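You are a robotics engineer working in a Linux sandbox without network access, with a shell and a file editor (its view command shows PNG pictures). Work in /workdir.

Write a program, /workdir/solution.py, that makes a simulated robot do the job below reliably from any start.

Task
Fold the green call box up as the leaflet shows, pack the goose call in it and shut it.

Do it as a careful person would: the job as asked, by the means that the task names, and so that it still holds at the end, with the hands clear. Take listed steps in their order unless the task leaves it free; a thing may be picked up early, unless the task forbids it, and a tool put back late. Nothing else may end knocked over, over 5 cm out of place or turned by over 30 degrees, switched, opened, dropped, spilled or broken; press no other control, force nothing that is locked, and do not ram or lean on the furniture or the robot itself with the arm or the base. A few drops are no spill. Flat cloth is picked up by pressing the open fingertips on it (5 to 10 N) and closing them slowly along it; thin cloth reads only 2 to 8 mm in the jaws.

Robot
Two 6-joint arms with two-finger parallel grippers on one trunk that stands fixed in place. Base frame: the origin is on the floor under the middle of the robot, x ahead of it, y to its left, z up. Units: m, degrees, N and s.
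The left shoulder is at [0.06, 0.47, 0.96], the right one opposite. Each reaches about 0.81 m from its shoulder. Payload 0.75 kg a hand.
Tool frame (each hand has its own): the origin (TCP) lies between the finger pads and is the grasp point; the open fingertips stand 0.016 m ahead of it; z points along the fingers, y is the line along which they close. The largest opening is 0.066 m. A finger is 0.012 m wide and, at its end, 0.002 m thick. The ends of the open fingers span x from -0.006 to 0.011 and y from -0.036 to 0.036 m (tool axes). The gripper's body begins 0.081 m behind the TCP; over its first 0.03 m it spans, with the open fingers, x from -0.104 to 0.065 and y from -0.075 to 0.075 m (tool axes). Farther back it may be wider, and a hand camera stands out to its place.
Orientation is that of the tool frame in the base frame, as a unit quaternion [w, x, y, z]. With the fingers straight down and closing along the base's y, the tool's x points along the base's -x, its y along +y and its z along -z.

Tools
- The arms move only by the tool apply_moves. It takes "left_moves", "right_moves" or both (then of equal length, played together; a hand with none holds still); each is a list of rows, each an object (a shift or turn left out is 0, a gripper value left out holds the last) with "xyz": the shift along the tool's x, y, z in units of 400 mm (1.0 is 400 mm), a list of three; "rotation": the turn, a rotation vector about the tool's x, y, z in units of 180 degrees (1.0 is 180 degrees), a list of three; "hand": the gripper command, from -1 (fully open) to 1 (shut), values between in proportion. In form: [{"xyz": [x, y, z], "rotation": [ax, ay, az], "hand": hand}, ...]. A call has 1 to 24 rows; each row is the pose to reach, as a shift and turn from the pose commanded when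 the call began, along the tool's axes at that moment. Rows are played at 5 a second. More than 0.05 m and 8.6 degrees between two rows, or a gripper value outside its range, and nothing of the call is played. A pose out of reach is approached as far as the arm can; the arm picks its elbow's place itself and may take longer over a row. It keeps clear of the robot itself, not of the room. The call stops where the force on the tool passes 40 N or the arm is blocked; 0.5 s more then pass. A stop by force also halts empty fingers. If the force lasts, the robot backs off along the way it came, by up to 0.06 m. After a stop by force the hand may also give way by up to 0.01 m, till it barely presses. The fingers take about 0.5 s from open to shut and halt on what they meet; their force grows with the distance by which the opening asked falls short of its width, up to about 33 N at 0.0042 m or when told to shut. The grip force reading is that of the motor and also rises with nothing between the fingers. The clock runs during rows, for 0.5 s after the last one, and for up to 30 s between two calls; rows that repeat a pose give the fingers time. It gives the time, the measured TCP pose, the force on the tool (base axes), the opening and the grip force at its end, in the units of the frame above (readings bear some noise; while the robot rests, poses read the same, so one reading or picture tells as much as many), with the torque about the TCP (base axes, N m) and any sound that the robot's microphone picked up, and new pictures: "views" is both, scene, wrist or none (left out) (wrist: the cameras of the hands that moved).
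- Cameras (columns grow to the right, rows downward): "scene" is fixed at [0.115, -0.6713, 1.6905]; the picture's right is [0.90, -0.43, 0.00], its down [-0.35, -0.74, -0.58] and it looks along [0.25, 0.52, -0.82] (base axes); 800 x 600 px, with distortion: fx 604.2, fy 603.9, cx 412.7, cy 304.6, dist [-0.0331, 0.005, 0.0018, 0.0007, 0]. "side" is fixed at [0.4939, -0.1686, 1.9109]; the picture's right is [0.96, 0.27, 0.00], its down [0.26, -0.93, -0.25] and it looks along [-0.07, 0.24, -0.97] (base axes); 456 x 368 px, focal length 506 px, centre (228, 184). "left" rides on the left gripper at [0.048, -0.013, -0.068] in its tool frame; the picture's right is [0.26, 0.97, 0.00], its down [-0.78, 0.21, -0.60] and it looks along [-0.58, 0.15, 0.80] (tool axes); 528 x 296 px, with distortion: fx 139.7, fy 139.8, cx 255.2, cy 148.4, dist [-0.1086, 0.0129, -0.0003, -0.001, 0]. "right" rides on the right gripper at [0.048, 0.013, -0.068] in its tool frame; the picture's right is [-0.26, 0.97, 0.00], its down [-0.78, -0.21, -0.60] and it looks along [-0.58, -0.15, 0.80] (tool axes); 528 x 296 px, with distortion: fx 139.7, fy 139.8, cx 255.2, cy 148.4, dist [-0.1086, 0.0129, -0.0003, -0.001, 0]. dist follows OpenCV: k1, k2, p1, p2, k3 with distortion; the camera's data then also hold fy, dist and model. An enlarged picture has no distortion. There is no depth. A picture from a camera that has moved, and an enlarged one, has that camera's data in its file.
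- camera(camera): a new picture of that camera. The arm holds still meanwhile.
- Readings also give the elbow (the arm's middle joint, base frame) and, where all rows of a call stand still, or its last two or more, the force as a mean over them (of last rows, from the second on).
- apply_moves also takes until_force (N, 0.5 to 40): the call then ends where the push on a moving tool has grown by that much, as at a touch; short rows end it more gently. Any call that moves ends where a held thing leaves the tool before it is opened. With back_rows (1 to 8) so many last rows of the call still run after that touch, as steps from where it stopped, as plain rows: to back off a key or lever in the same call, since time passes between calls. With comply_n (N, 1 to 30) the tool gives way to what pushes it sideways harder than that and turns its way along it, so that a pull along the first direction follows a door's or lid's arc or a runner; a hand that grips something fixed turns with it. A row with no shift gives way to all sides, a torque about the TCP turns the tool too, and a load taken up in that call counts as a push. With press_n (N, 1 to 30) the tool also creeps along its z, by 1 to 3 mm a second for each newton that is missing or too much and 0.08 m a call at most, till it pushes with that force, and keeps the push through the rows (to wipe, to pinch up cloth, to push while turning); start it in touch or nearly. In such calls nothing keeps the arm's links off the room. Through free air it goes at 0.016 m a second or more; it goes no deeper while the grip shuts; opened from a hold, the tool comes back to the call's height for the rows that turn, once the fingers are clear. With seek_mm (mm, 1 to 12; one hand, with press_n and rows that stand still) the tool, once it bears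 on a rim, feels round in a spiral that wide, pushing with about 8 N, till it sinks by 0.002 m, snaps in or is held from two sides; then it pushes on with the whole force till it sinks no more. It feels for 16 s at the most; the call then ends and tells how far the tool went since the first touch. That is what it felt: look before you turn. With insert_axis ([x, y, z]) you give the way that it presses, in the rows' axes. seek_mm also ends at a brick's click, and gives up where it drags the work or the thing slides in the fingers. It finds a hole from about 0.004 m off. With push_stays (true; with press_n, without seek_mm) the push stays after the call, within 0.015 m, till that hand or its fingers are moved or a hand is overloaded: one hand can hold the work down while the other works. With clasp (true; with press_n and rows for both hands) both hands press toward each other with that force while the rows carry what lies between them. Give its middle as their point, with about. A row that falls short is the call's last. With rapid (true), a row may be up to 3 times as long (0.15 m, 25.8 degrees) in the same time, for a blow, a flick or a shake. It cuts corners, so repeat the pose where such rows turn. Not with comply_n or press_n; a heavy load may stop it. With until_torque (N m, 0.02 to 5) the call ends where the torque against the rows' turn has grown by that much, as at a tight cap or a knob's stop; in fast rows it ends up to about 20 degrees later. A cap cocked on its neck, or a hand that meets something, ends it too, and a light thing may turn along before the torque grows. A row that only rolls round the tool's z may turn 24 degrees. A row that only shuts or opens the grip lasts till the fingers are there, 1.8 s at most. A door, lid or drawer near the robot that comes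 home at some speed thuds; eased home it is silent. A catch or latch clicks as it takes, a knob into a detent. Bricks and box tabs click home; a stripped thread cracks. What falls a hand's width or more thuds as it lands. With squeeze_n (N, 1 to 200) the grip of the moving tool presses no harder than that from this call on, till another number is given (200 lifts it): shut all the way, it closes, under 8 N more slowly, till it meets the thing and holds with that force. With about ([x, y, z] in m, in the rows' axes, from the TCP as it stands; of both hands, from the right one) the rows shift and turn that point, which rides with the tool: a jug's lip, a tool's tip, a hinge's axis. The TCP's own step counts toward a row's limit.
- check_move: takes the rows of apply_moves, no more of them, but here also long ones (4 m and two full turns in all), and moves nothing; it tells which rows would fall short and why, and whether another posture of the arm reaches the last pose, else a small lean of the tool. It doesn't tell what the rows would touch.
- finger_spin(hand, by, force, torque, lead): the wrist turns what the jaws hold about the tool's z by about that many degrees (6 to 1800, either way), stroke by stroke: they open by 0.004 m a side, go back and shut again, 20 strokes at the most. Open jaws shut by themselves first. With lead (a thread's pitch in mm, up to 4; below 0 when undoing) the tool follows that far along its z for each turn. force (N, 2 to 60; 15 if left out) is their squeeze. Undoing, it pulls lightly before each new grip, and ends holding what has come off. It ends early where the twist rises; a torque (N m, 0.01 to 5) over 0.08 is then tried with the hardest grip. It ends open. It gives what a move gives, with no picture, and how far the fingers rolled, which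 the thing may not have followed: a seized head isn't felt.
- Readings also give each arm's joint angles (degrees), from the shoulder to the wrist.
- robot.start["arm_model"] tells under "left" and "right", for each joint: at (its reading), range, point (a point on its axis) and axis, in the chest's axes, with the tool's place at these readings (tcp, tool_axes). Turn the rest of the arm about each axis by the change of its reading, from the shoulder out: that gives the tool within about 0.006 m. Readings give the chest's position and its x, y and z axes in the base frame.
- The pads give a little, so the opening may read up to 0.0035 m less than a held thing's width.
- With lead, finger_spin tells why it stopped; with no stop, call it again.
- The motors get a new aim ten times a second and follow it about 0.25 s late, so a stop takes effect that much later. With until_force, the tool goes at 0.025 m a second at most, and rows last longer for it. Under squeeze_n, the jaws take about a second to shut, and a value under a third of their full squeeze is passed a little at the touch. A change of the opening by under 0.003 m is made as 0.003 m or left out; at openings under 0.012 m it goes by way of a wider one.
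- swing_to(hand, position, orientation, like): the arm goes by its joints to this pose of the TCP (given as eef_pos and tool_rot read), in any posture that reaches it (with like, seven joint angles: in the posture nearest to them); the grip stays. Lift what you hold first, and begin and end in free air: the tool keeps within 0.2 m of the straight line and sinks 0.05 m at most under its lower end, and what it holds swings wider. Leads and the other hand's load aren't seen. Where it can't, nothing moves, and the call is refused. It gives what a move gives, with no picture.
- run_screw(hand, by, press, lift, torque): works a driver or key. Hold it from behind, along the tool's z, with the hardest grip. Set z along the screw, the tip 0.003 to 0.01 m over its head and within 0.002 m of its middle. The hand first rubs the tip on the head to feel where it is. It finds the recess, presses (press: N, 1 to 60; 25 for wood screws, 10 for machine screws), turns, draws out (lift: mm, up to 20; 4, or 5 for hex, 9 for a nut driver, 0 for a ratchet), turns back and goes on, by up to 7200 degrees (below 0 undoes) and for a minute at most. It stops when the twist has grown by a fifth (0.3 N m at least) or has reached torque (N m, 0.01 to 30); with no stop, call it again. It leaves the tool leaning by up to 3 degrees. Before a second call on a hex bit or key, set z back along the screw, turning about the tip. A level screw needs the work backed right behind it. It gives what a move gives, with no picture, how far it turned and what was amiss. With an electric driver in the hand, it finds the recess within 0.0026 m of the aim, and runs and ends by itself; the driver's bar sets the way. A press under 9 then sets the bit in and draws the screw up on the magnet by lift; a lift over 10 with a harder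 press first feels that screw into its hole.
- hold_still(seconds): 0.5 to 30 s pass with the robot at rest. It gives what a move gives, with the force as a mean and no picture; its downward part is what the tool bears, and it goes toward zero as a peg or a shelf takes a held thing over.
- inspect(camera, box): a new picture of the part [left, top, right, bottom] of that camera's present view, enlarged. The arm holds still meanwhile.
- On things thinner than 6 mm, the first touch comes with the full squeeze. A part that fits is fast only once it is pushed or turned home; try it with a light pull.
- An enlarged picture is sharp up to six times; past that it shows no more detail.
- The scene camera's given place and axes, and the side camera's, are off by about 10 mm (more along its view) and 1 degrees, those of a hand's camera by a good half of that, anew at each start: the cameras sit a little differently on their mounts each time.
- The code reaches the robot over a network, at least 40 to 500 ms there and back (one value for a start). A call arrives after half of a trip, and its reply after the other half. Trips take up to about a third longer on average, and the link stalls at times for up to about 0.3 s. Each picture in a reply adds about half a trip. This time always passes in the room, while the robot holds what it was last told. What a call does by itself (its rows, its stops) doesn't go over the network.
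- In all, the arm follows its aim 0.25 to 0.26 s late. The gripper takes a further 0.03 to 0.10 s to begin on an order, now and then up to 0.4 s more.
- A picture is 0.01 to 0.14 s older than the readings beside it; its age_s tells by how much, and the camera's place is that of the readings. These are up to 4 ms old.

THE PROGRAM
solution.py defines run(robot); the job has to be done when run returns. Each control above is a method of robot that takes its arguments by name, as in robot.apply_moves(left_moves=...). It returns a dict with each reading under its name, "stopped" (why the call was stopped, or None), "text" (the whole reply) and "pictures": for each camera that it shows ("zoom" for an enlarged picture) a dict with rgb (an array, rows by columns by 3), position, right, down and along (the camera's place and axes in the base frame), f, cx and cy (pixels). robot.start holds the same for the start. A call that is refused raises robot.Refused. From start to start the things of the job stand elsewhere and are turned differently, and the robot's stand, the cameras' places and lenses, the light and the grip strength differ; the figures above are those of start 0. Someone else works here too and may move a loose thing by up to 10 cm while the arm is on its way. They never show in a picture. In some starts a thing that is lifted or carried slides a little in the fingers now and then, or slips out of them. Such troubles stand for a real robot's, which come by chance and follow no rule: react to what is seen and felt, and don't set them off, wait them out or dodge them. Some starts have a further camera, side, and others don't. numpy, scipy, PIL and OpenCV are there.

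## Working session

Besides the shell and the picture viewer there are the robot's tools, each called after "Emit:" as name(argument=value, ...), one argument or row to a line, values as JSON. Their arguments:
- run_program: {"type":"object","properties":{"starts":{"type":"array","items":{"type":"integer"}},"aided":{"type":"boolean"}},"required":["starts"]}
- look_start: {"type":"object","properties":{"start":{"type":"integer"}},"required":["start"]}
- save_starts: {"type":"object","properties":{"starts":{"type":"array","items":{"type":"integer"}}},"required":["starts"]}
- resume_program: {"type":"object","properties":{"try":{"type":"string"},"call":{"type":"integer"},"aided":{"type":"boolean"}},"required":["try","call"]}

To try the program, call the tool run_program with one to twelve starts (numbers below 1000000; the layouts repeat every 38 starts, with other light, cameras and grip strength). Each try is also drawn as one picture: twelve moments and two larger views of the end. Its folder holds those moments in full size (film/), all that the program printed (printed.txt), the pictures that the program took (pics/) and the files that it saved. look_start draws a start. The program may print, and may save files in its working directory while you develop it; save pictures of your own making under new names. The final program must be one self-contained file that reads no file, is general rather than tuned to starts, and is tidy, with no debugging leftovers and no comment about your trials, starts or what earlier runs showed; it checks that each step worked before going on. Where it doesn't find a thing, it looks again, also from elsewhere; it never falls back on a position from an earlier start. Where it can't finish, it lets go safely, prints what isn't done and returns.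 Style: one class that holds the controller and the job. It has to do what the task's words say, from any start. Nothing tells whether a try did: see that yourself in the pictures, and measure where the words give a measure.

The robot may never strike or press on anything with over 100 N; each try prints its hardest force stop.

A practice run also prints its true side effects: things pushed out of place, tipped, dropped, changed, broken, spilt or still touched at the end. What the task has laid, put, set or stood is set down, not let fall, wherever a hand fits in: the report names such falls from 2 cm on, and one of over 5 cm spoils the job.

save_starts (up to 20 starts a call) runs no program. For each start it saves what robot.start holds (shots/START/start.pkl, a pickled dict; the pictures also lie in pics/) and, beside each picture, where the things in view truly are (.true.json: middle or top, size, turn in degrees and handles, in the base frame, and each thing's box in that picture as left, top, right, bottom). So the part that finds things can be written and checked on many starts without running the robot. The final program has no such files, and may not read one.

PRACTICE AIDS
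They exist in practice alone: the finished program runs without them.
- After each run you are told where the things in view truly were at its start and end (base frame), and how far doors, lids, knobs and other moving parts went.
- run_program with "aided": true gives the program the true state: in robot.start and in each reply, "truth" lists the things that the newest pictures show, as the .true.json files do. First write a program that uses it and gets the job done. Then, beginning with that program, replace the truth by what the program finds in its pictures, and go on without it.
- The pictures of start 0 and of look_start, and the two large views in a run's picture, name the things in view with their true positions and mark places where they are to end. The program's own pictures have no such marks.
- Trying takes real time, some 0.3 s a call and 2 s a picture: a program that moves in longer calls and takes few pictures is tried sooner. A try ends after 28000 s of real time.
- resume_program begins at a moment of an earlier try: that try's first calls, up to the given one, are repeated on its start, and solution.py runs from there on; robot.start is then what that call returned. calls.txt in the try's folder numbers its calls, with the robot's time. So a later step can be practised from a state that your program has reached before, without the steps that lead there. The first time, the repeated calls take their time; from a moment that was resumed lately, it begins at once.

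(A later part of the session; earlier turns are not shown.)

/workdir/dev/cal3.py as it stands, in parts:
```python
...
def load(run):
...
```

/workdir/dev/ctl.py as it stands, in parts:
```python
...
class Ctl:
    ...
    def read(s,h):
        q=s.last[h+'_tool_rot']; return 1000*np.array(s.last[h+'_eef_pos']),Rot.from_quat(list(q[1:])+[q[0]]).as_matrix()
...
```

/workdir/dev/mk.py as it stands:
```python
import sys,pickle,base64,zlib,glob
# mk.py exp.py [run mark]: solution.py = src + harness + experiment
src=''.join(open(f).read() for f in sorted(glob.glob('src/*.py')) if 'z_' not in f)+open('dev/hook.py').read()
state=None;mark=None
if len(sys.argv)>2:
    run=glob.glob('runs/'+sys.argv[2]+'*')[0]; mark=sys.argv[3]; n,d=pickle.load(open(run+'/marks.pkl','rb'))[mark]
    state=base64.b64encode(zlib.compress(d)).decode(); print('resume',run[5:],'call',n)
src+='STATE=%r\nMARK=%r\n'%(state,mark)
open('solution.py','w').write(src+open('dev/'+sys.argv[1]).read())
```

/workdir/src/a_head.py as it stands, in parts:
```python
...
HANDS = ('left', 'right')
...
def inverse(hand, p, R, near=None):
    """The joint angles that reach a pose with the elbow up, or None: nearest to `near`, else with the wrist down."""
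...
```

```bash
cd /workdir && sed -n '/== walls/,$p' runs/048_start2/out.txt | cut -c1-260
```

```text
== walls call 130 t=230
#131 R[-52 28 99] e[-0 -2 -1] F[-18 -11 -1] |
#132 R[-52 30 26] e[-0 -0 -2] g1.9 | B=80 F=90 box=(338,61,741,89)
#133 R[-52 31 28] e[-1 1 -0] g1.9 | F=89 box=(384,-3,743,1,1)
#134 R[-49 29 102] e[2 -1 2] | F=87 box=(384,-3,741,1)
#135 L[-11 249 178] e[2 0 1] R[-13 226 198] e[2 -0 -2] |
  look 1.03 [0.1 1.5 0.2] {}
== faced call 139 t=247
#140 L[70 191 79] e[0 1 -1] g0.0 |
#141 R[-6 14 111] e[-1 -1 1] g0.0 |
#142 R[-7 15 13] e[-2 -0 -1] g0.0 |
#143 R[-8 17 4] e[-3 2 1] g0.0 F[-2 0 30] |
#144 L[79 117 15] e[-2 -0 -0] g0.0 | Lbe=1
#145 L[27 114 16] e[-0 -0 1] g0.0 | B=91 Lbe=62
#146 L[25 78 18] e[1 -4 3] g0.0 | B=77 Lbe=124
#147 L[46 68 20] e[9 1 4] g0.0 | B=69 Lbe=160
#148 | B=68 Lbe=162 box=(385,-2,741,1)
#149 L[21 104 15] e[-1 0 -0] g0.0 | Lbe=96
#150 L[22 181 28] e[0 2 1] g0.0 |
#151 L[-83 118 13] e[-3 0 -2] g0.0 |
#152 L[-27 114 15] e[-0 -0 -0] g0.0 | F=91 Lfe=58
#153 L[-30 77 15] e[-7 -5 -0] g0.0 | F=81 Lfe=140
#154 L[-46 64 14] e[-9 -4 -1] g0.0 | F=73 Lfe=172
#155 | F=72
#156 L[-22 104 15] e[0 0 0] g0.0 | Lfe=103
#157 L[-19 176 28] e[3 -3 1] g0.0 |
#158 L[-24 178 117] e[-2 -1 0] g0.0 R[-6 14 114] e[-1 -1 1] g0.0 | box=(384,-3,741,1)
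#159 L[13 225 201] e[1 -0 1] R[3 227 200] e[1 1 0] |
  look 1.09 [0.3 1.8 0.3] {'left front ear': (110, 103, 14), 'left back ear': (104, 96, 3)}
== earsL call 163 t=309
#164 R[66 190 82] e[-4 0 2] g0.0 |
#165 L[-5 14 110] e[0 -1 0] g0.0 F[-9 14 0] |
#166 L[-6 17 12] e[-1 2 -2] g0.0 |
#167 L[-7 18 4] e[-2 3 1] g0.0 F[-5 8 26] |
#168 R[82 119 15] e[1 2 0] g0.0 | B=71 Rbe=3
#169 R[26 113 15] e[-1 -2 -0] g0.0 | B=91 Rbe=65
#170 R[23 79 19] e[-1 -3 4] g0.0 | B=77 Rbe=124
#171 R[44 70 19] e[7 3 4] g0.0 | B=69 Rbe=158 box=(384,-4,741,1)
#172 | Rbe=160 box=(385,-4,741,1)
#173 R[21 105 13] e[-1 1 -2] g0.0 | Rbe=96
#174 R[24 181 27] e[2 2 0] g0.0 |
#175 R[-82 127 13] e[-1 9 -2] g0.0 F[-15 22 18] | B=70 F=73 Rfe=-21 box=(390,1,741,1)
#176 R[-26 114 15] e[1 -0 0] g0.0 | F=85 Rfe=48 box=(391,1,741,1)
#177 R[-30 77 13] e[-6 -5 -1] g0.0 | F=79 Rfe=142
#178 R[-42 64 14] e[-5 -3 -1] g0.0 | F=71 Rfe=172
#179 |
#180 R[-22 102 14] e[-0 -2 -1] g0.0 | Rfe=103
#181 R[-20 180 24] e[2 1 -3] g0.0 |
#182 L[-5 14 116] e[0 -1 3] g0.0 R[-21 180 115] e[2 1 -2] g0.0 | box=(389,2,741,1)
#183 L[12 225 200] e[1 -1 -0] R[2 227 201] e[1 1 1] |
  look 0.99 [-0.5 2.3 0.5] {'left front ear': (111, 103, 4), 'left back ear': (104, 96, 2), 'right front ear': (116, 103, 12)}
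== earsR call 187 t=373
#188 L[-43 376 203] e[-1 -0 -1] R[-52 39 100] e[-1 -1 0] |
#189 R[-53 41 32] e[-2 1 -1] g1.9 | F=90 box=(387,1,741,1)
#190 R[-53 42 33] e[-1 2 -2] g1.9 | F=89 box=(398,-3,742,-10,1)
#191 L[5 266 71] e[2 1 1] g0.0 | F=88 box=(398,-3,743,-11,1)
#192 L[3 256 17] e[0 1 -1] g0.0 R[-53 48 44] e[-2 -1 -2] g1.9 | F=89 Ro=12 box=(398,-4,762,-10,12)
#193 L[5 206 16] e[2 1 -2] g0.0 | box=(398,-5,762,-10,12)
#194 R[-51 42 32] e[1 2 -1] g1.9 F[1 -1 18] | F=90 Li=6 Lo=12 Lt=7 Ro=1 box=(401,-5,742,-12)
#195 L[2 120 101] e[-1 -1 -0] | Lo=73
#196 L[6 54 82] e[3 0 2] | Lfe=104 Li=11 Lo=91 Lt=59 box=(401,-5,741,-12)
#197 R[-52 41 100] e[-0 1 0] | Li=10 Rbe=95 Ro=0 box=(400,-6,741,-12)
#198 R[-10 124 111] e[-0 -1 1] g0.0 | Li=9 Lt=58 box=(400,-8,741,-12)
#199 R[20 76 72] e[-4 -0 -0] g0.0 |
#200 R[7 75 47] e[-4 -1 -3] g0.0 | B=91 F=88 Lfe=103 Li=8 Lt=57 Rbe=101 Rfe=104 box=(403,-10,741,-9)
#201 L[5 52 54] e[1 -0 0] | Lfe=102 Li=18 Lo=90 Lt=93
#202 L[14 71 39] e[9 10 2] | Lbe=90 Lfe=90 Li=58 Lo=89 Lt=98 Rbe=103 Rfe=105 box=(408,-12,742,-13)
#203 L[13 74 36] e[9 2 8] | Lbe=89 Lfe=89 Li=70 Lt=93 Rfe=104 Ro=1 box=(408,-12,741,-13)
#204 L[6 88 42] e[2 -6 10] g14.5 | Li=88 Lt=80 Rbe=100 Ro=2 box=(405,-7,745,-11,2)
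#205 L[5 88 42] e[2 -6 10] g14.9 | Li=89 Lt=79 box=(405,-6,745,-11,2)
#206 L[7 89 31] e[4 -5 11] g16.2 F[-7 4 24] | Li=90 Rbe=97 Rfe=101 Ro=1 box=(405,-6,741,-12)
#207 L[5 96 102] e[2 1 2] | Li=51 Lo=52 Lt=51 Rbe=95 Rfe=99 box=(405,-5,741,-11)
#208 R[-8 124 108] e[2 -1 -2] g0.0 | Rbe=94 Rfe=97
#209 L[-2 83 72] e[3 1 -2] g0.0 | B=82 Li=57 Lo=50 Lt=58
#210 L[-2 82 67] e[3 0 2] g0.0 F[-4 -1 18] | F=87 Lbe=95 Li=62 Lo=53 Lt=56
#211 L[-5 113 110] e[-0 3 0] g0.0 | Lbe=96 Li=51 Lo=51 Lt=51
#212 L[-57 167 199] e[-1 1 -0] R[32 274 202] e[2 -3 2] | T=13
  look 0.93 [0.4 2.7 -0.3] {'left back ear': (90, 96, 4), 'left top': (92, 51, 4), 'left inner': (86, 51, 4), 'right front ear': (116, 97, 4)}
== sideL call 216 t=425
#217 L[-53 43 100] e[-1 3 0] R[7 383 207] e[-0 -1 3] |
#218 L[-52 41 32] e[-0 1 -1] g1.9 | F=89 Lo=42 box=(404,-4,741,-12)
#219 L[-51 42 35] e[1 2 0] g1.9 | B=80 F=88 box=(400,-3,743,10,2)
#220 R[4 266 71] e[1 1 2] g0.0 | F=87 box=(400,-2,743,10,2)
#221 L[-52 51 44] e[-1 2 -2] g1.9 R[2 255 19] e[-1 0 1] g0.0 | B=79 F=89 box=(397,0,763,9,13)
#222 R[1 204 17] e[-2 -1 -1] g0.0 | box=(397,1,763,9,13)
#223 L[-51 42 32] e[1 2 -1] g1.9 F[-1 5 17] | F=90 Ri=7 Ro=14 Rt=8 box=(401,-1,742,11)
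#224 R[1 118 102] e[-1 -3 1] | Ri=6 Ro=76 Rt=7
#225 R[6 54 81] e[2 -0 1] | Rfe=101 Ri=11 Ro=91 Rt=61 box=(401,-1,741,11)
#226 R[6 54 54] e[3 2 0] | Rbe=95 Rfe=102 Ri=40 Ro=90 Rt=72
#227 R[5 62 37] e[2 0 1] | Rbe=94 Rfe=101 Ri=63 Rt=75
#228 R[5 74 26] e[2 2 -0] | B=80 Rfe=96 Ri=90 Rt=72 box=(401,0,741,12)
#229 R[0 95 25] e[-2 0 -7] g8.3 F[14 -13 -13] | Rbe=90 Rfe=90 Ri=111 Rt=69 box=(399,-2,742,10)
#230 R[-0 95 26] e[-3 0 -6] g8.7 F[12 -11 -12] | Ri=114 Rt=66 box=(399,-2,742,10,1)
#231 R[1 95 16] e[-2 0 -4] g9.0 | box=(399,-2,741,10)
#232 R[3 94 102] e[0 -1 2] | Rbe=88 Ri=64 Ro=51 Rt=38 box=(399,-3,742,10)
#233 R[-6 82 73] e[-1 0 -0] g0.0 | Ri=72 Ro=50 Rt=42
#234 R[-6 80 68] e[-1 -2 2] g0.0 F[1 -2 18] | F=89 Rbe=98 Ri=78 Ro=54 Rt=40 box=(399,-3,741,10)
#235 R[-5 109 111] e[-0 -1 1] g0.0 | F=90 Rbe=96 Ri=64 Ro=51 Rt=38 box=(399,-3,742,10)
#236 L[-53 39 102] e[-2 -1 2] | F=88 box=(399,-3,741,10)
#237 L[26 235 199] e[-1 -0 -0] R[-59 208 198] e[0 -0 -1] |
  look 0.78 [0.4 3.1 0.4] {'left top': (91, 51, 4), 'left inner': (85, 51, 4), 'right top': (92, 38, 3), 'right inner': (86, 64, 4)}
== sideR call 241 t=468
#242 L[-50 38 100] e[1 -2 -0] |
#243 L[-52 40 31] e[-1 0 -2] g1.9 | F=89 Lo=41 Ro=50
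#244 L[-51 40 32] e[0 0 -1] g1.9 F[1 -0 20] | F=90 box=(354,18,742,0)
#245 R[74 164 143] e[0 -1 -0] |
#246 R[60 72 120] e[-0 -1 -1] g1.9 | B=85 F=92 Lid=-4 box=(354,18,743,0,2)
#247 R[61 72 116] e[1 0 -6] g1.9 F[-4 3 16] | B=87 F=90 Lid=-5 box=(354,17,741,-1)
#248 L[-56 40 106] e[1 0 3] | F=88 box=(354,17,742,-1)
#249 L[-21 361 206] e[-4 1 2] | B=86 Lid=-4
== held call 249 t=490
#250 L[79 171 113] e[0 -1 -1] |
#251 L[80 122 113] e[1 -1 -1] |
#252 L[38 115 119] e[8 8 -2] | B=85 Lw=25 Lid=-3 box=(346,13,742,4)
#253 L[40 84 120] e[13 11 -2] | B=84 Lw=23 Rw=3 box=(338,7,742,9)
#254 L[57 62 118] e[12 9 -1] | Lw=13 Lid=-2 box=(339,7,742,8)
#255 | B=83 Rw=2
#256 L[23 170 122] e[-0 0 0] | B=81 Lw=9 Lid=1 Rbe=95 Rw=1 Ro=49 box=(342,13,742,3)
== wingL call 256 t=511
#257 L[1 211 247] e[-2 1 5] | F=86
#258 L[48 23 251] e[1 -2 2] | B=80
#259 L[70 25 190] e[1 0 1] g2.2 F[-12 12 -0] | B=78 Lid=4 T=4 box=(341,14,742,1,1)
#260 L[68 25 179] e[0 -0 1] g1.9 R[71 73 110] e[-1 1 -9] g2.1 | B=73 Lid=3 T=55 box=(338,16,744,0,3)
#261 L[65 23 149] e[-2 -2 -2] g1.9 R[75 74 105] e[-2 2 -11] g1.9 | Lid=1 T=114 box=(331,15,749,0,8)
#262 L[40 22 177] e[-2 -3 1] g1.9 R[57 75 112] e[-3 3 -9] g1.9 | B=74 Lid=8 T=66 box=(335,15,742,0)
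#263 L[40 22 174] e[-2 -3 -3] g2.2 | Lid=9 T=70 box=(334,15,743,-1,1)
== flap call 263 t=524
#264 R[62 166 143] e[-1 1 -2] | B=73 Lid=12 T=71 box=(334,16,745,-1,4)
#265 R[80 173 116] e[1 1 1] | Lid=13 box=(334,16,746,-1,5)
#266 R[80 122 113] e[1 -1 -1] |
#267 R[33 112 118] e[3 5 -3] F[12 -3 -12] | Lid=5 Rw=31 T=80 box=(303,28,752,-5,11)
#268 R[43 89 118] e[17 17 -3] | Lid=2 Rw=46 T=84 box=(292,34,754,-4,14)
#269 R[63 71 116] e[17 18 -3] F[-9 15 4] | Rw=42 T=86 box=(295,40,756,-3,16)
#270 | T=87 box=(295,41,756,-3,16)
#271 R[23 170 121] e[-0 0 -1] | Li=50 Rw=21 T=89 box=(272,41,764,-13,19)
#272 L[-6 26 206] e[-0 1 -1] | B=72 Lid=1 T=56 box=(298,37,741,-16)
#273 L[-19 360 206] e[-1 0 2] |
#274 L[-7 229 198] e[-2 0 -2] R[-8 200 221] e[0 0 -2] | Lo=43
  look 0.78 [0.1 2.6 0.4] {'left top': (85, 51, 3), 'left inner': (84, 50, 4), 'right top': (92, 38, 3), 'right inner': (85, 64, 4), 'right wing': (74, 21, 2)}
== wings call 278 t=553
#279 R[308 243 172] e[-3 -0 2] |
#281 R[327 254 96] e[-0 0 1] F[-16 11 1] |
#283 R[352 221 2] e[-2 2 -3] g30.9 F[13 -9 6] | call=(577,-273,756,-89,3)
#284 R[355 221 81] e[1 2 1] g30.9 | call=(579,-274,835,-89,2)
#285 R[-37 204 84] e[9 -6 1] g31.0 | B=85 Lw=7 Lt=50 Lid=3 Ri=65 Rw=16 Ro=50 box=(299,35,744,-32,1) call=(203,-144,835,-102,21)
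#286 | B=80 Lid=2 Ri=64 box=(299,35,741,-32) call=(203,-145,835,-101,21)
#287 R[-36 204 173] e[1 -0 -0] | box=(302,39,741,-33) call=(187,-141,756,-80,90)
#288 R[-74 258 161] e[0 0 -1] |
#290 R[168 277 245] e[1 -1 1] |
#292 R[128 200 220] e[-0 1 -2] |
#294 R[124 210 259] e[0 -2 2] |
#296 R[116 115 198] e[1 -1 3] |
#298 R[121 301 244] e[-2 -2 -2] |
```

View /workdir/start0/pics/000_scene.png

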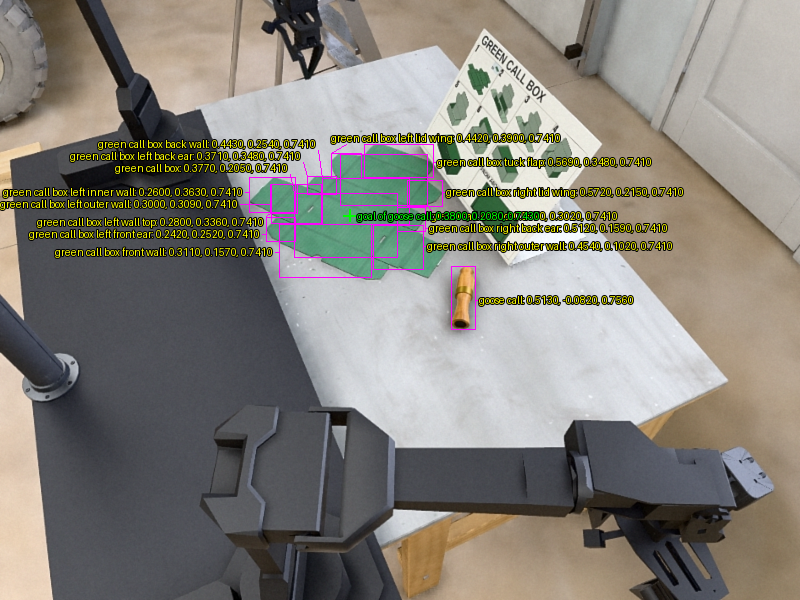

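```bash
cd /workdir && ls runs | tr '\n' ' '; grep -l click runs/*/out.txt; for r in runs/040*; do cut -c1-230 $r/out.txt | head -70; done
```

```text
003_start10 004_start26 005_start8 006_start8 007_start8 008_start8 009_start8 010_start8 011_start8 012_start12 012_start14 012_start18 012_start4 012_start5 012_start8 013_start8 014_start8 015_start8 016_start8 017_start8 018_start8 019_start8 020_start8 021_start8 022_start8 023_start8 024_start8 025_start8 026_start8 027_start8 028_start8 029_start8 030_start8 031_start8 032_start8 033_start8 034_start8 035_start8 036_start8 037_start8 038_start8 039_start8 040_start8 041_start8 042_start8 043_start8 044_start8 045_start8 046_start8 047_start0 047_start19 047_start36 047_start8 048_start12 048_start2 048_start21 048_start36 runs/039_start8/out.txt
runs/040_start8/out.txt
#107 L[-55 368 204] e[-0 -1 -1] R[-50 47 99] e[1 -1 0] | B=69 F=73 Lbe=96 Lfe=103 Lid=-15 Rbe=94 Rfe=103 box=(389,-2,741,-2)
#108 L[-65 379 204] e[-0 -1 -0] R[-49 39 101] e[2 -1 1] |
#109 R[-52 40 31] e[-0 -0 -2] g1.9 | B=70 F=90 box=(387,-2,741,-2)
#110 R[-50 39 35] e[1 -1 -0] g1.9 | F=88 box=(400,0,743,-11,2)
#111 L[3 267 69] e[0 2 -1] g0.0 |
#112 L[2 255 16] e[-1 0 -2] g0.0 R[-53 50 44] e[-2 1 -1] g1.9 | F=90 Ro=12 box=(396,-3,763,-10,12)
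#113 L[2 206 16] e[-1 1 -2] g0.0 | box=(396,-4,763,-10,13)
#114 R[-51 42 31] e[1 2 -2] g1.9 F[-2 4 17] | Li=6 Lo=13 Lt=7 Ro=1 Rt=1 box=(399,-3,742,-12)
#115 L[0 118 103] e[-2 -3 1] | Lo=74
#116 L[6 56 81] e[2 2 0] | Lfe=105 Li=12 Lo=91 Lt=58 box=(399,-3,741,-12)
#117 R[-52 39 100] e[-1 -1 0] | Li=10 Ro=0 box=(398,-5,741,-12)
#118 R[-9 125 111] e[1 0 1] g0.0 | Lfe=104 Li=9 Lt=56 box=(398,-8,741,-12)
#119 R[24 78 71] e[-0 2 -1] g0.0 |
#120 R[4 76 46] e[-7 -0 -4] g0.0 | B=91 F=89 Lfe=103 Li=8 Lt=55 Rbe=100 box=(400,-10,741,-10)
#121 L[5 52 55] e[2 -1 1] | Li=15 Lo=90 Lt=95
#122 L[4 61 37] e[1 -0 0] | Lbe=91 Lfe=91 Li=48 Lo=89 Lt=98
#123 L[3 68 28] e[-0 -5 2] | Lbe=90 Lfe=90 Li=63 Rfe=102
#124 L[2 88 33] e[-2 -6 1] g8.2 F[13 -14 -8] | Li=111 Lo=90 Lt=69 Rbe=95 Rfe=98 Ro=1 box=(400,-5,742,-10,1)
#125 L[1 89 33] e[-2 -6 1] g8.8 F[13 -14 -7] | Rbe=94 box=(400,-4,742,-10,1)
#126 L[-1 90 16] e[-4 -5 -4] g9.5 | Li=99 Lt=81 Rbe=93 Rfe=97 box=(400,-4,741,-10) heard: click
#127 L[3 94 102] e[0 -1 2] | Li=98
#128 R[-11 123 111] e[-1 -2 1] g0.0 | Rbe=92
#129 L[-5 82 71] e[0 -0 -3] g0.0 |
#130 L[-6 82 63] e[-1 -0 -2] g0.0 F[-4 1 18] | Li=85 Lt=94
#131 L[-5 111 110] e[0 1 0] g0.0 F[11 -3 -8] | Ro=0 Rt=0 box=(397,2,741,-10)
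== sideL call 132 t=347
#133 L[-50 39 100] e[1 -1 0] R[8 388 205] e[0 2 1] |
#134 L[-53 40 31] e[-1 0 -2] g1.9 | box=(396,2,741,-10)
#135 L[-52 40 33] e[-0 0 -1] g1.9 F[9 -13 -8] | F=90 box=(400,-1,744,10)
#136 R[4 267 70] e[1 2 0] g0.0 |
#137 L[-53 49 43] e[-1 0 -3] g1.9 F[7 -10 -7] R[8 251 25] e[5 -4 7] g0.0 F[-7 -1 14] | box=(399,2,763,10,13)
#138 R[5 205 19] e[2 0 1] g0.0 | box=(399,3,763,10,13)
#139 L[-50 42 31] e[1 2 -2] g1.9 F[-0 3 14] | Ri=8 Ro=14 Rt=9 box=(402,2,742,11)
#140 R[2 119 102] e[-1 -2 0] | Ri=6 Ro=76 Rt=7
#141 R[5 56 82] e[2 2 1] | Ri=11 Ro=90 Rt=58
#142 R[4 55 52] e[1 2 -1] | Rbe=93 Ri=10 Rt=97
#143 R[4 63 38] e[1 1 1] | Ri=34 Rt=99 box=(402,2,741,11)
#144 R[3 75 26] e[-0 3 -1] | Rfe=94 Ri=60 box=(402,2,742,12)
#145 R[-1 95 29] e[-3 0 -3] g8.2 F[12 -12 -11] | B=90 Rbe=90 Rfe=90 Ri=111 Rt=69 box=(401,0,742,10)
#146 R[-1 95 29] e[-4 0 -3] g8.6 F[9 -9 -11] |
#147 R[-1 96 14] e[-4 1 -6] g9.2 | Ri=98 Rt=82 box=(401,0,741,10) heard: click
#148 R[4 95 102] e[1 0 2] | Ri=97 box=(401,0,742,10)
#149 R[-5 84 73] e[0 1 -1] g0.0 |
#150 R[-7 84 62] e[-2 2 -3] g0.0 F[-7 2 15] | Ri=85 Rt=94 box=(401,0,741,10)
#151 R[-4 111 110] e[1 1 -0] g0.0 F[12 -4 -9] | Rfe=89 box=(401,0,742,10)
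#152 L[-52 40 100] e[-0 -0 0] | box=(401,0,741,10)
== sideR call 153 t=389
```

```bash
cd /workdir && python3 - <<'E'
import json
d=json.load(open('shots/2/pics/000_scene.true.json'))
for t in d['things']:
    print({k:v for k,v in t.items() if k!='box'})
E
```

```text
{'name': 'green call box', 'centre': [0.263, 0.156, 0.741], 'size': [0.196, 0.103, 0.003], 'yaw': -91.0, 'tilt': 0, 'foot_top_z': [0.74, 0.743]}
{'name': 'goose call', 'centre': [0.381, -0.222, 0.756], 'size': [0.132, 0.032, 0.032], 'yaw': -96.0, 'tilt': 0, 'foot_top_z': [0.74, 0.772]}
{'name': 'green call box inside', 'top': [0.267, 0.156, 0.743], 'size': [0.152, 0.076], 'yaw': -91.0}
{'name': 'green call box right back ear', 'centre': [0.342, 0.037, 0.741], 'handles': [[0.338, 0.02, 0.741]], 'moves': 'turns', 'axis': [-1.0, 0.02, 0.0], 'pivot': [0.344, 0.06, 0.741], 'now': 0.0, 'shut_open': [90.0, 0.0]}
{'name': 'green call box right inner wall', 'centre': [0.26, -0.04, 0.741], 'handles': [[0.259, -0.062, 0.741]], 'moves': 'turns', 'axis': [-1.0, 0.02, 0.0], 'pivot': [0.26, -0.01, 0.741], 'now': -0.0, 'shut_open': [90.0, 0.0]}
{'name': 'green call box right wall top', 'centre': [0.26, -0.007, 0.741], 'moves': 'turns', 'axis': [-1.0, 0.02, 0.0], 'pivot': [0.26, -0.003, 0.741], 'now': -0.0, 'shut_open': [90.0, 0.0]}
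{'name': 'green call box right lid wing', 'centre': [0.424, 0.044, 0.741], 'handles': [[0.433, 0.022, 0.741]], 'moves': 'turns', 'axis': [-1.0, 0.02, 0.0], 'pivot': [0.422, 0.066, 0.741], 'now': 0.0, 'shut_open': [90.0, 0.0]}
{'name': 'green call box right outer wall', 'centre': [0.261, 0.027, 0.741], 'moves': 'turns', 'axis': [-1.0, 0.02, 0.0], 'pivot': [0.261, 0.058, 0.741], 'now': -0.0, 'shut_open': [90.0, 0.0]}
{'name': 'green call box left back ear', 'centre': [0.346, 0.272, 0.741], 'handles': [[0.342, 0.289, 0.741]], 'moves': 'turns', 'axis': [1.0, -0.02, 0.0], 'pivot': [0.347, 0.249, 0.741], 'now': 0.0, 'shut_open': [90.0, 0.0]}
{'name': 'green call box right front ear', 'centre': [0.181, 0.04, 0.741], 'handles': [[0.184, 0.023, 0.741]], 'moves': 'turns', 'axis': [-1.0, 0.02, 0.0], 'pivot': [0.179, 0.062, 0.741], 'now': -0.0, 'shut_open': [90.0, 0.0]}
{'name': 'green call box back wall', 'centre': [0.345, 0.154, 0.741], 'moves': 'turns', 'axis': [-0.02, -1.0, 0.0], 'pivot': [0.315, 0.155, 0.741], 'now': -0.0, 'shut_open': [90.0, 0.0]}
{'name': 'green call box left lid wing', 'centre': [0.427, 0.262, 0.741], 'handles': [[0.438, 0.284, 0.741]], 'moves': 'turns', 'axis': [1.0, -0.02, 0.0], 'pivot': [0.425, 0.24, 0.741], 'now': 0.0, 'shut_open': [90.0, 0.0]}
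{'name': 'green call box left outer wall', 'centre': [0.265, 0.285, 0.741], 'moves': 'turns', 'axis': [1.0, -0.02, 0.0], 'pivot': [0.265, 0.254, 0.741], 'now': -0.0, 'shut_open': [90.0, 0.0]}
{'name': 'green call box lid', 'centre': [0.425, 0.153, 0.741], 'moves': 'turns', 'axis': [-0.02, -1.0, 0.0], 'pivot': [0.376, 0.154, 0.741], 'now': -0.0, 'shut_open': [90.0, 0.0]}
{'name': 'green call box left wall top', 'centre': [0.266, 0.319, 0.741], 'moves': 'turns', 'axis': [1.0, -0.02, 0.0], 'pivot': [0.266, 0.315, 0.741], 'now': -0.0, 'shut_open': [90.0, 0.0]}
{'name': 'green call box left inner wall', 'centre': [0.266, 0.352, 0.741], 'handles': [[0.267, 0.374, 0.741]], 'moves': 'turns', 'axis': [1.0, -0.02, 0.0], 'pivot': [0.266, 0.322, 0.741], 'now': -0.0, 'shut_open': [90.0, 0.0]}
```

```bash
cd /workdir && cat > dev/jq.py <<'E'
exec(open('/workdir/dev/lib.py').read())
run=glob.glob('runs/'+sys.argv[1]+'*')[0]; L=pickle.load(open(run+'/log.pkl','rb'))
for n,name,k,r,cmd,goal in L:
    if int(sys.argv[2])<=n<=int(sys.argv[3]) and 'left_eef_pos' in r:
        for h in HANDS:
            if len(sys.argv)>4 and h[0]!=sys.argv[4]: continue
            q=np.delete(np.array(r[h+'_joint angles']),2); c=inverse(h,*cmd[h],q)
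            print(n,h,'q',q,'q-cmd',q-c,'F',np.array(r[h+'_wrist_force']),'T',r[h+'_torque'],'gap',r[h+'_finger_gap'],r[h+'_gripper_force'],'goalgap %.0f'%goal[h][2])
E
python3 dev/jq.py 048_start2_ 199 206 2>/dev/null || python3 dev/jq.py 048_start2 199 206; ls runs/048_start2 runs/048_start2/film; python3 dev/jq.py 040 120 126 l
```

```text
runs/048_start2:
calls.txt
film
film.png
log.pkl
marks.pkl
out.txt
pics
pics.pkl
printed.txt
solution.py

runs/048_start2/film:
00_0s.png
01_36s.png
02_56s.png
03_88s.png
04_116s.png
05_160s.png
06_225s.png
07_299s.png
08_362s.png
09_469s.png
10_550s.png
11_587s.png
120 left q [ 39.   30.  105.2  66.3  21.1 -22.4] q-cmd [-0.1  1.3  0.6  0.3 -0.1 -0.4] F [ 2.1 -1.  -3.8] T [-0.1, 0.08, 0.0] gap 0.0588 0.1 goalgap 57
121 left q [47.6 34.3 92.6 -2.2 32.4 42.6] q-cmd [ 0.   0.   0.4  0.5 -0.  -0.1] F [-7.9  9.   5.8] T [-0.41, -0.13, 0.02] gap 0.0464 0.3 goalgap 47
122 left q [ 51.   38.6  86.7 -14.9  42.   52.5] q-cmd [ 0.3 -0.1  1.1  0.4 -0.9  0.3] F [-6.3  9.2  4.6] T [-0.36, -0.04, 0.01] gap 0.0376 1.1 goalgap 37
123 left q [ 50.9  39.1  87.7 -15.4  40.2  52.5] q-cmd [ 1.1 -0.1 -0.2  0.4 -0.4  0.1] F [ 1.4 -6.   6.8] T [0.19, 0.12, 0.06] gap 0.0271 1.7 goalgap 26
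124 left q [ 50.2  37.7  89.3 -14.9  40.   52.7] q-cmd [ 0.7  2.1 -0.3  0.  -0.   1.7] F [ 10.3 -16.2  -8. ] T [0.33, 0.09, 0.27] gap 0.0082 33.1 goalgap 0
125 left q [ 50.2  37.6  89.4 -14.9  40.   52.3] q-cmd [ 0.7  2.  -0.2  0.  -0.   1.3] F [  9.9 -15.7  -7.3] T [0.02, -0.1, 0.12] gap 0.0088 12.2 goalgap 0
126 left q [ 50.3  39.5  89.6 -15.8  38.5  53.2] q-cmd [ 0.8 -0.6 -0.6  0.1 -0.2  0.9] F [-0.9 -3.5 11.5] T [0.18, 0.12, 0.11] gap 0.0095 9.9 goalgap 0
```

```bash
cd /workdir && sed -i "s|run=glob.glob('runs/'+sys.argv\[1\]+'\*')\[0\]|run=sorted(glob.glob('runs/'+sys.argv[1]+'*'))[0]|" dev/jq.py && sed -i "s|run=glob.glob('runs/'+sys.argv\[2\]+'\*')\[0\]|run=sorted(glob.glob('runs/'+sys.argv[2]+'*'))[0]|" dev/mk.py && python3 dev/jq.py 048_start2 199 206; grep offset runs/048_start2/out.txt
```

```text
199 left q [ 40.9  30.7 104.5  62.8  20.6 -22.8] q-cmd [-0.2  1.3  0.7  0.7 -0.2 -0.5] F [ 2.5 -0.6 -4.1] T [-0.11, 0.12, -0.03] gap 0.0559 0.6 goalgap 57
199 right q [ 32.8  34.8 114.9 114.9  44.7 -61.2] q-cmd [ 0.2 -0.   1.4  0.8  0.3 -0.6] F [-6.9 -4.5  4.3] T [0.34, 0.06, 0.08] gap 0.0 20.9 goalgap 0
200 left q [ 40.9  30.7 104.5  62.8  20.6 -22.8] q-cmd [-0.2  1.3  0.7  0.7 -0.2 -0.5] F [ 1.9 -0.9 -3.1] T [-0.08, 0.09, -0.02] gap 0.0559 0.0 goalgap 57
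200 right q [ 34.2  38.3 115.7 119.7  46.1 -66.8] q-cmd [ 0.2 -0.  -0.3 -0.1  0.1  0.1] F [1.  1.4 8.7] T [-0.33, -0.04, -0.06] gap 0.0 20.6 goalgap 0
201 left q [49.6 34.9 92.3 -6.6 31.3 42.6] q-cmd [ 0.1 -0.1  0.9  0.  -0.7  0.2] F [-4.7  7.8  4.3] T [-0.36, -0.03, 0.06] gap 0.0464 1.3 goalgap 47
201 right q [ 34.3  38.3 115.8 120.   46.2 -67. ] q-cmd [ 0.3 -0.  -0.2  0.2  0.2 -0.1] F [0.8 1.9 8.6] T [-0.35, -0.03, 0.01] gap 0.0 20.4 goalgap 0
202 left q [ 51.5  39.2  85.6 -18.8  42.   54.5] q-cmd [-1.1 -0.2  0.8  0.4 -0.5  2.6] F [-5.3 12.   6. ] T [-0.97, 0.02, 0.22] gap 0.0376 1.5 goalgap 37
202 right q [ 34.2  38.3 115.8 120.   46.2 -67. ] q-cmd [ 0.2 -0.  -0.2  0.2  0.2 -0.1] F [0.6 1.4 8.2] T [-0.17, 0.0, -0.07] gap 0.0 20.6 goalgap 0
203 left q [ 51.5  39.2  86.8 -19.1  39.4  55.7] q-cmd [-0.3 -0.7 -0.4  0.6 -0.7  3.6] F [ 6.4 -8.6  8.5] T [-0.89, 0.23, 0.49] gap 0.027 3.6 goalgap 26
203 right q [ 34.2  38.3 115.8 120.   46.3 -67. ] q-cmd [ 0.2 -0.  -0.2  0.2  0.3 -0.1] F [0.4 1.  8.6] T [-0.26, -0.05, 0.04] gap 0.0 20.3 goalgap 0
204 left q [ 51.8  37.3  88.7 -18.7  39.1  54.3] q-cmd [ 0.4  1.  -0.1  0.1 -0.5  3.6] F [ 7.  -9.7 -2.8] T [-0.98, -0.1, 0.18] gap 0.0145 26.0 goalgap 0
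204 right q [ 34.4  38.3 115.8 120.1  46.4 -67.1] q-cmd [ 0.4 -0.  -0.2  0.3  0.4 -0.2] F [2.1 2.4 7. ] T [-0.01, -0.03, 0.12] gap 0.0 20.3 goalgap 0
205 left q [ 51.8  37.2  88.9 -18.5  39.   54. ] q-cmd [ 0.4  0.9  0.1  0.3 -0.6  3.3] F [  7.7 -12.3  -2.4] T [-0.46, 0.01, 0.34] gap 0.0149 9.5 goalgap 0
205 right q [ 34.5  38.3 115.8 120.2  46.4 -67.1] q-cmd [ 0.5 -0.  -0.2  0.4  0.4 -0.2] F [2.6 2.6 6.5] T [-0.02, -0.04, 0.14] gap 0.0 19.6 goalgap 0
206 left q [ 51.4  38.6  88.8 -18.7  37.6  56.8] q-cmd [-0.  -2.2 -0.7  1.1 -0.7  4.8] F [-6.5  5.8 24. ] T [-1.76, 0.22, 0.59] gap 0.0162 9.2 goalgap 0
206 right q [ 34.4  38.3 115.8 120.2  46.3 -67. ] q-cmd [ 0.4 -0.  -0.2  0.4  0.3 -0.1] F [1.9 1.8 6.4] T [-0.12, 0.01, 0.08] gap 0.0 20.1 goalgap 0
offset [-0.78 -0.13 0.11 1.30 0.51 1.20] [0.37 0.21 -0.36 -0.33 -0.27 2.81]
```

```bash
cd /workdir && for r in 048_start12 048_start21 048_start36 048_start2; do echo $r; sed -n '/== turned/,/== front/p' runs/$r/out.txt | cut -c1-150 | head -32; done
```

```text
048_start12
== turned call 68 t=82
#69 L[281 -2 70] e[1 -1 -0] R[-6 22 72] e[-1 -0 2] |
#70 R[-4 21 16] e[1 -1 1] |
#71 R[-6 20 7] e[-1 -2 1] F[-5 -1 25] | box=(334,58,741,89)
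#72 L[279 2 10] e[1 2 0] |
#73 L[276 1 2] e[13 -1 -0] F[19 6 21] |
#74 L[224 3 110] e[-4 3 -2] |
#75 L[277 1 13] e[-1 1 -1] |
#76 L[272 -1 2] e[14 -2 0] F[16 9 16] |
#77 L[272 1 2] e[9 0 0] F[17 4 16] |
#78 L[224 5 112] e[-4 5 -0] |
#79 L[279 1 13] e[0 1 -0] |
#80 L[274 -2 2] e[16 -3 0] F[21 5 18] |
#81 L[273 -2 2] e[11 -3 -0] F[17 2 16] |
#82 L[230 -0 111] e[2 -0 -1] | B=10 Lid=26 T=8
#83 L[278 1 15] e[-0 0 1] | B=0 Lid=5 T=0
#84 L[272 -3 2] e[14 -4 0] F[15 4 14] |
#85 L[271 -0 2] e[8 -1 -0] F[15 2 17] |
#86 L[226 3 111] e[-2 3 -1] | B=16 Lid=22 T=3
#87 L[279 1 14] e[1 1 1] | B=0 Lid=5 T=1
#88 L[270 -4 2] e[12 -5 0] F[13 4 12] |
#89 L[272 1 2] e[9 -0 0] F[15 2 15] | box=(334,59,741,89)
#90 L[226 4 110] e[-2 3 -2] | B=15 Lid=23 T=3
#91 L[279 2 14] e[1 2 1] | B=0 Lid=5 T=1
#92 L[271 -2 2] e[13 -3 0] | box=(335,59,741,89) stopped in row 10 (left hand): the force on the tool passed its limit at 40 N (the readings are from 
#93 |
#94 | box=(335,59,742,89)
#95 L[282 -2 92] e[0 -2 2] R[-4 23 91] e[1 1 1] |
#96 L[327 19 176] e[1 1 -1] R[-147 -19 200] e[2 -1 1] |
  look 0.96 [-5.0 0.7 0.6] {}
== loose call 100 t=150
#101 R[-135 23 71] e[-0 1 1] |
048_start21
== turned call 77 t=94
#78 L[281 -1 70] e[1 -1 0] R[-6 21 68] e[-1 -1 -2] |
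#79 R[-6 22 14] e[-1 -0 -1] |
#80 R[-7 21 7] e[-2 -1 1] F[-0 4 23] | box=(337,50,741,93)
#81 L[278 -1 10] e[0 -1 -0] |
#82 L[274 -1 1] e[11 -2 -1] F[20 7 20] | box=(337,51,741,93)
#83 L[225 2 111] e[-3 2 -1] | box=(337,50,741,93)
#84 L[278 3 12] e[0 3 -1] |
#85 L[266 -2 1] e[8 -3 -0] | box=(338,50,741,94) stopped in row 10 (right hand): the force on the tool passed its limit at 40 N (the readings are from
#86 |
#87 |
#88 L[283 -1 90] e[1 -1 0] R[-3 24 94] e[2 2 4] |
#89 L[326 -8 177] e[1 -1 0] R[-149 -31 199] e[-0 -0 -1] |
  look 0.83 [-1.1 2.1 0.4] {}
== loose call 93 t=118
#94 R[-135 21 73] e[-0 -1 3] |
#95 L[4 -19 72] e[-0 3 2] |
#96 L[5 -20 16] e[-0 2 1] |
#97 L[7 -18 5] e[2 4 -1] F[9 5 25] |
#98 R[-123 21 11] e[1 -1 1] |
#99 R[-117 27 2] e[-8 6 0] F[-16 -11 15] |
#100 R[-83 2 33] e[20 -21 -0] | box=(338,50,741,93)
#101 R[-125 23 13] e[-1 1 -0] |
#102 R[-112 32 2] e[-9 11 1] |
#103 R[-114 25 2] e[-5 4 0] F[-16 -12 16] |
#104 R[-81 -2 33] e[22 -25 -1] | F=1
#105 R[-124 21 14] e[-0 -1 0] |
#106 R[-112 31 2] e[-9 9 0] F[-15 -10 10] |
#107 R[-114 25 2] e[-5 4 0] F[-16 -11 15] |
#108 R[-79 -6 32] e[23 -28 -2] | F=0 box=(338,50,741,94)
#109 R[-126 23 14] e[-2 1 1] |
#110 R[-113 32 2] e[-9 10 0] F[-14 -9 9] |
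048_start36
== turned call 85 t=140
#86 L[281 1 71] e[1 1 1] R[-6 20 70] e[-1 -2 -0] |
#87 R[-5 20 14] e[0 -2 -1] |
#88 R[-5 20 8] e[0 -2 2] F[-6 -4 26] | box=(342,54,741,94)
#89 L[279 1 10] e[1 1 1] | box=(343,55,741,94)
#90 L[273 -1 1] e[10 -2 -0] F[17 9 17] |
#91 L[225 3 111] e[-3 3 -1] |
#92 L[279 0 13] e[1 -0 -0] |
#93 L[267 -4 1] e[9 -5 -0] |
#94 L[270 0 2] e[7 -1 -0] F[14 7 15] |
#95 L[226 4 113] e[-2 4 1] |
#96 L[279 0 15] e[1 0 1] |
#97 L[266 -2 2] e[8 -3 -0] F[14 6 14] |
#98 L[269 1 1] e[7 0 -0] F[17 6 16] |
#99 L[225 3 111] e[-4 3 -1] |
#100 L[277 -0 14] e[-1 -0 0] |
#101 L[271 -3 2] e[14 -4 -0] | box=(343,56,741,94) stopped in row 10 (left hand): the force on the tool passed its limit at 40 N (the readings are fro
#102 |
#103 |
#104 L[282 -2 90] e[-0 -2 0] R[-4 24 93] e[1 2 3] |
#105 L[326 -5 177] e[1 0 0] R[-147 -31 200] e[2 -0 -0] |
  look 1.00 [-5.9 0.7 -0.1] {}
== loose call 109 t=195
#110 R[-135 23 72] e[-0 1 2] |
#111 L[3 -22 71] e[-2 -0 1] |
#112 L[4 -22 15] e[-1 -0 -0] |
#113 L[7 -21 5] e[2 1 -1] F[4 1 21] |
#114 R[-126 22 9] e[-2 1 -0] |
#115 R[-116 29 3] e[-8 8 1] F[-17 -9 16] |
#116 R[-111 24 3] e[-8 2 -31] | stopped in row 4 (left hand): the force on the tool passed its limit at 40 N (the readings are from after the 
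#117 | box=(343,56,742,94)
#118 |
048_start2
== turned call 76 t=101
#77 L[279 -0 70] e[-1 -0 0] R[-4 21 70] e[1 -1 0] |
#78 R[-3 20 16] e[2 -2 1] |
#79 R[-5 19 7] e[0 -3 1] F[-4 0 26] | box=(332,64,741,89)
#80 L[277 -1 12] e[-1 -1 2] |
#81 L[273 -3 2] e[10 -4 0] F[12 6 18] |
#82 L[224 2 112] e[-4 2 0] |
#83 L[276 -1 12] e[-2 -1 -1] |
#84 L[265 -4 3] e[7 -4 1] |
#85 L[269 1 2] e[6 1 0] F[11 5 14] |
#86 L[230 1 111] e[2 1 -1] | B=14 Lid=21 T=7 box=(332,65,741,89)
#87 L[231 4 108] e[-47 3 94] | B=0 Lid=3 T=0 stopped in row 2 (right hand): the force on the tool passed its limit at 40 N (the readings are from afte
#88 |
#89 |
#90 L[268 2 20] e[0 1 -0] |
#91 L[257 1 3] e[-1 1 1] |
#92 L[281 -4 89] e[-1 -4 -1] R[-6 24 92] e[-1 2 2] |
#93 L[326 22 177] e[0 1 -0] R[-149 -19 199] e[-0 -1 -0] |
  look 1.02 [-1.1 2.5 0.5] {}
== loose call 97 t=143
#98 R[-135 23 72] e[-0 1 2] |
#99 L[4 -22 69] e[-1 0 -1] |
#100 L[5 -21 15] e[-0 1 0] |
#101 L[7 -19 6] e[2 3 0] F[8 7 23] |
#102 R[-124 21 11] e[0 -1 1] |
#103 R[-113 27 2] e[-5 5 1] F[-12 -6 12] |
#104 R[-107 25 26] e[-4 3 -7] | F=21 box=(333,65,741,89)
#105 R[-125 21 14] e[-1 -1 1] | F=4
#106 R[-107 25 3] e[-3 3 1] | F=6
== under call 106 t=163
#107 R[-98 24 22] e[-3 2 -2] | F=28
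#108 R[-75 25 41] e[-1 3 2] | F=59
```

```bash
cd /workdir && ls -lt dev/*.py | head -30; grep -l "lean" dev/e*.py dev/s*.py; for i in 013 014 015 016 017 018 019 020 021 022; do echo $i $(wc -l < runs/${i}_start8/out.txt 2>/dev/null); done
```

```text
-rw-r--r-- 1 agent agent  574 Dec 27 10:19 dev/mk.py
-rw-r--r-- 1 agent agent  569 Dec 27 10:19 dev/jq.py
-rw-r--r-- 1 agent agent 5136 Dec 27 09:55 dev/dry.py
-rw-r--r-- 1 agent agent 2069 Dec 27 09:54 dev/s8.py
-rw-r--r-- 1 agent agent 1515 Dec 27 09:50 dev/cal5.py
-rw-r--r-- 1 agent agent 3007 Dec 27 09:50 dev/cal4.py
-rw-r--r-- 1 agent agent 2570 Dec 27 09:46 dev/cal3.py
-rw-r--r-- 1 agent agent 1756 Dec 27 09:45 dev/lib.py
-rw-r--r-- 1 agent agent  567 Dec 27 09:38 dev/s7.py
-rw-r--r-- 1 agent agent 4357 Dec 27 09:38 dev/hook.py
-rw-r--r-- 1 agent agent 1238 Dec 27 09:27 dev/top.py
-rw-r--r-- 1 agent agent 1097 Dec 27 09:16 dev/s4.py
-rw-r--r-- 1 agent agent 1270 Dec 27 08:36 dev/t1.py
-rw-r--r-- 1 agent agent 1243 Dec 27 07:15 dev/s5.py
-rw-r--r-- 1 agent agent 1348 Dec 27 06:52 dev/s6.py
-rw-r--r-- 1 agent agent 1660 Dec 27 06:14 dev/s3.py
-rw-r--r-- 1 agent agent  820 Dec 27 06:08 dev/jl.py
-rw-r--r-- 1 agent agent 2112 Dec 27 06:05 dev/s2.py
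-rw-r--r-- 1 agent agent 1045 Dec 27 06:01 dev/stiff2.py
-rw-r--r-- 1 agent agent  801 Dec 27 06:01 dev/lay2.py
-rw-r--r-- 1 agent agent 1107 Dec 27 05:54 dev/s1.py
-rw-r--r-- 1 agent agent  728 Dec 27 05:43 dev/deck.py
-rw-r--r-- 1 agent agent 2196 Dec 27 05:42 dev/stiff.py
-rw-r--r-- 1 agent agent  793 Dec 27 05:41 dev/sil.py
-rw-r--r-- 1 agent agent  452 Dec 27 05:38 dev/e8.py
-rw-r--r-- 1 agent agent  791 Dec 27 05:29 dev/lay.py
-rw-r--r-- 1 agent agent 1295 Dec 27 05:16 dev/e7.py
-rw-r--r-- 1 agent agent 1097 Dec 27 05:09 dev/e6.py
-rw-r--r-- 1 agent agent 1227 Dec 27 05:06 dev/e5.py
-rw-r--r-- 1 agent agent 7600 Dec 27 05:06 dev/ctl.py
dev/s3.py
dev/s5.py
dev/s8.py
013 16
014 18
015 25
016 33
017 30
018 38
019 38
020 39
021 17
022 24
```

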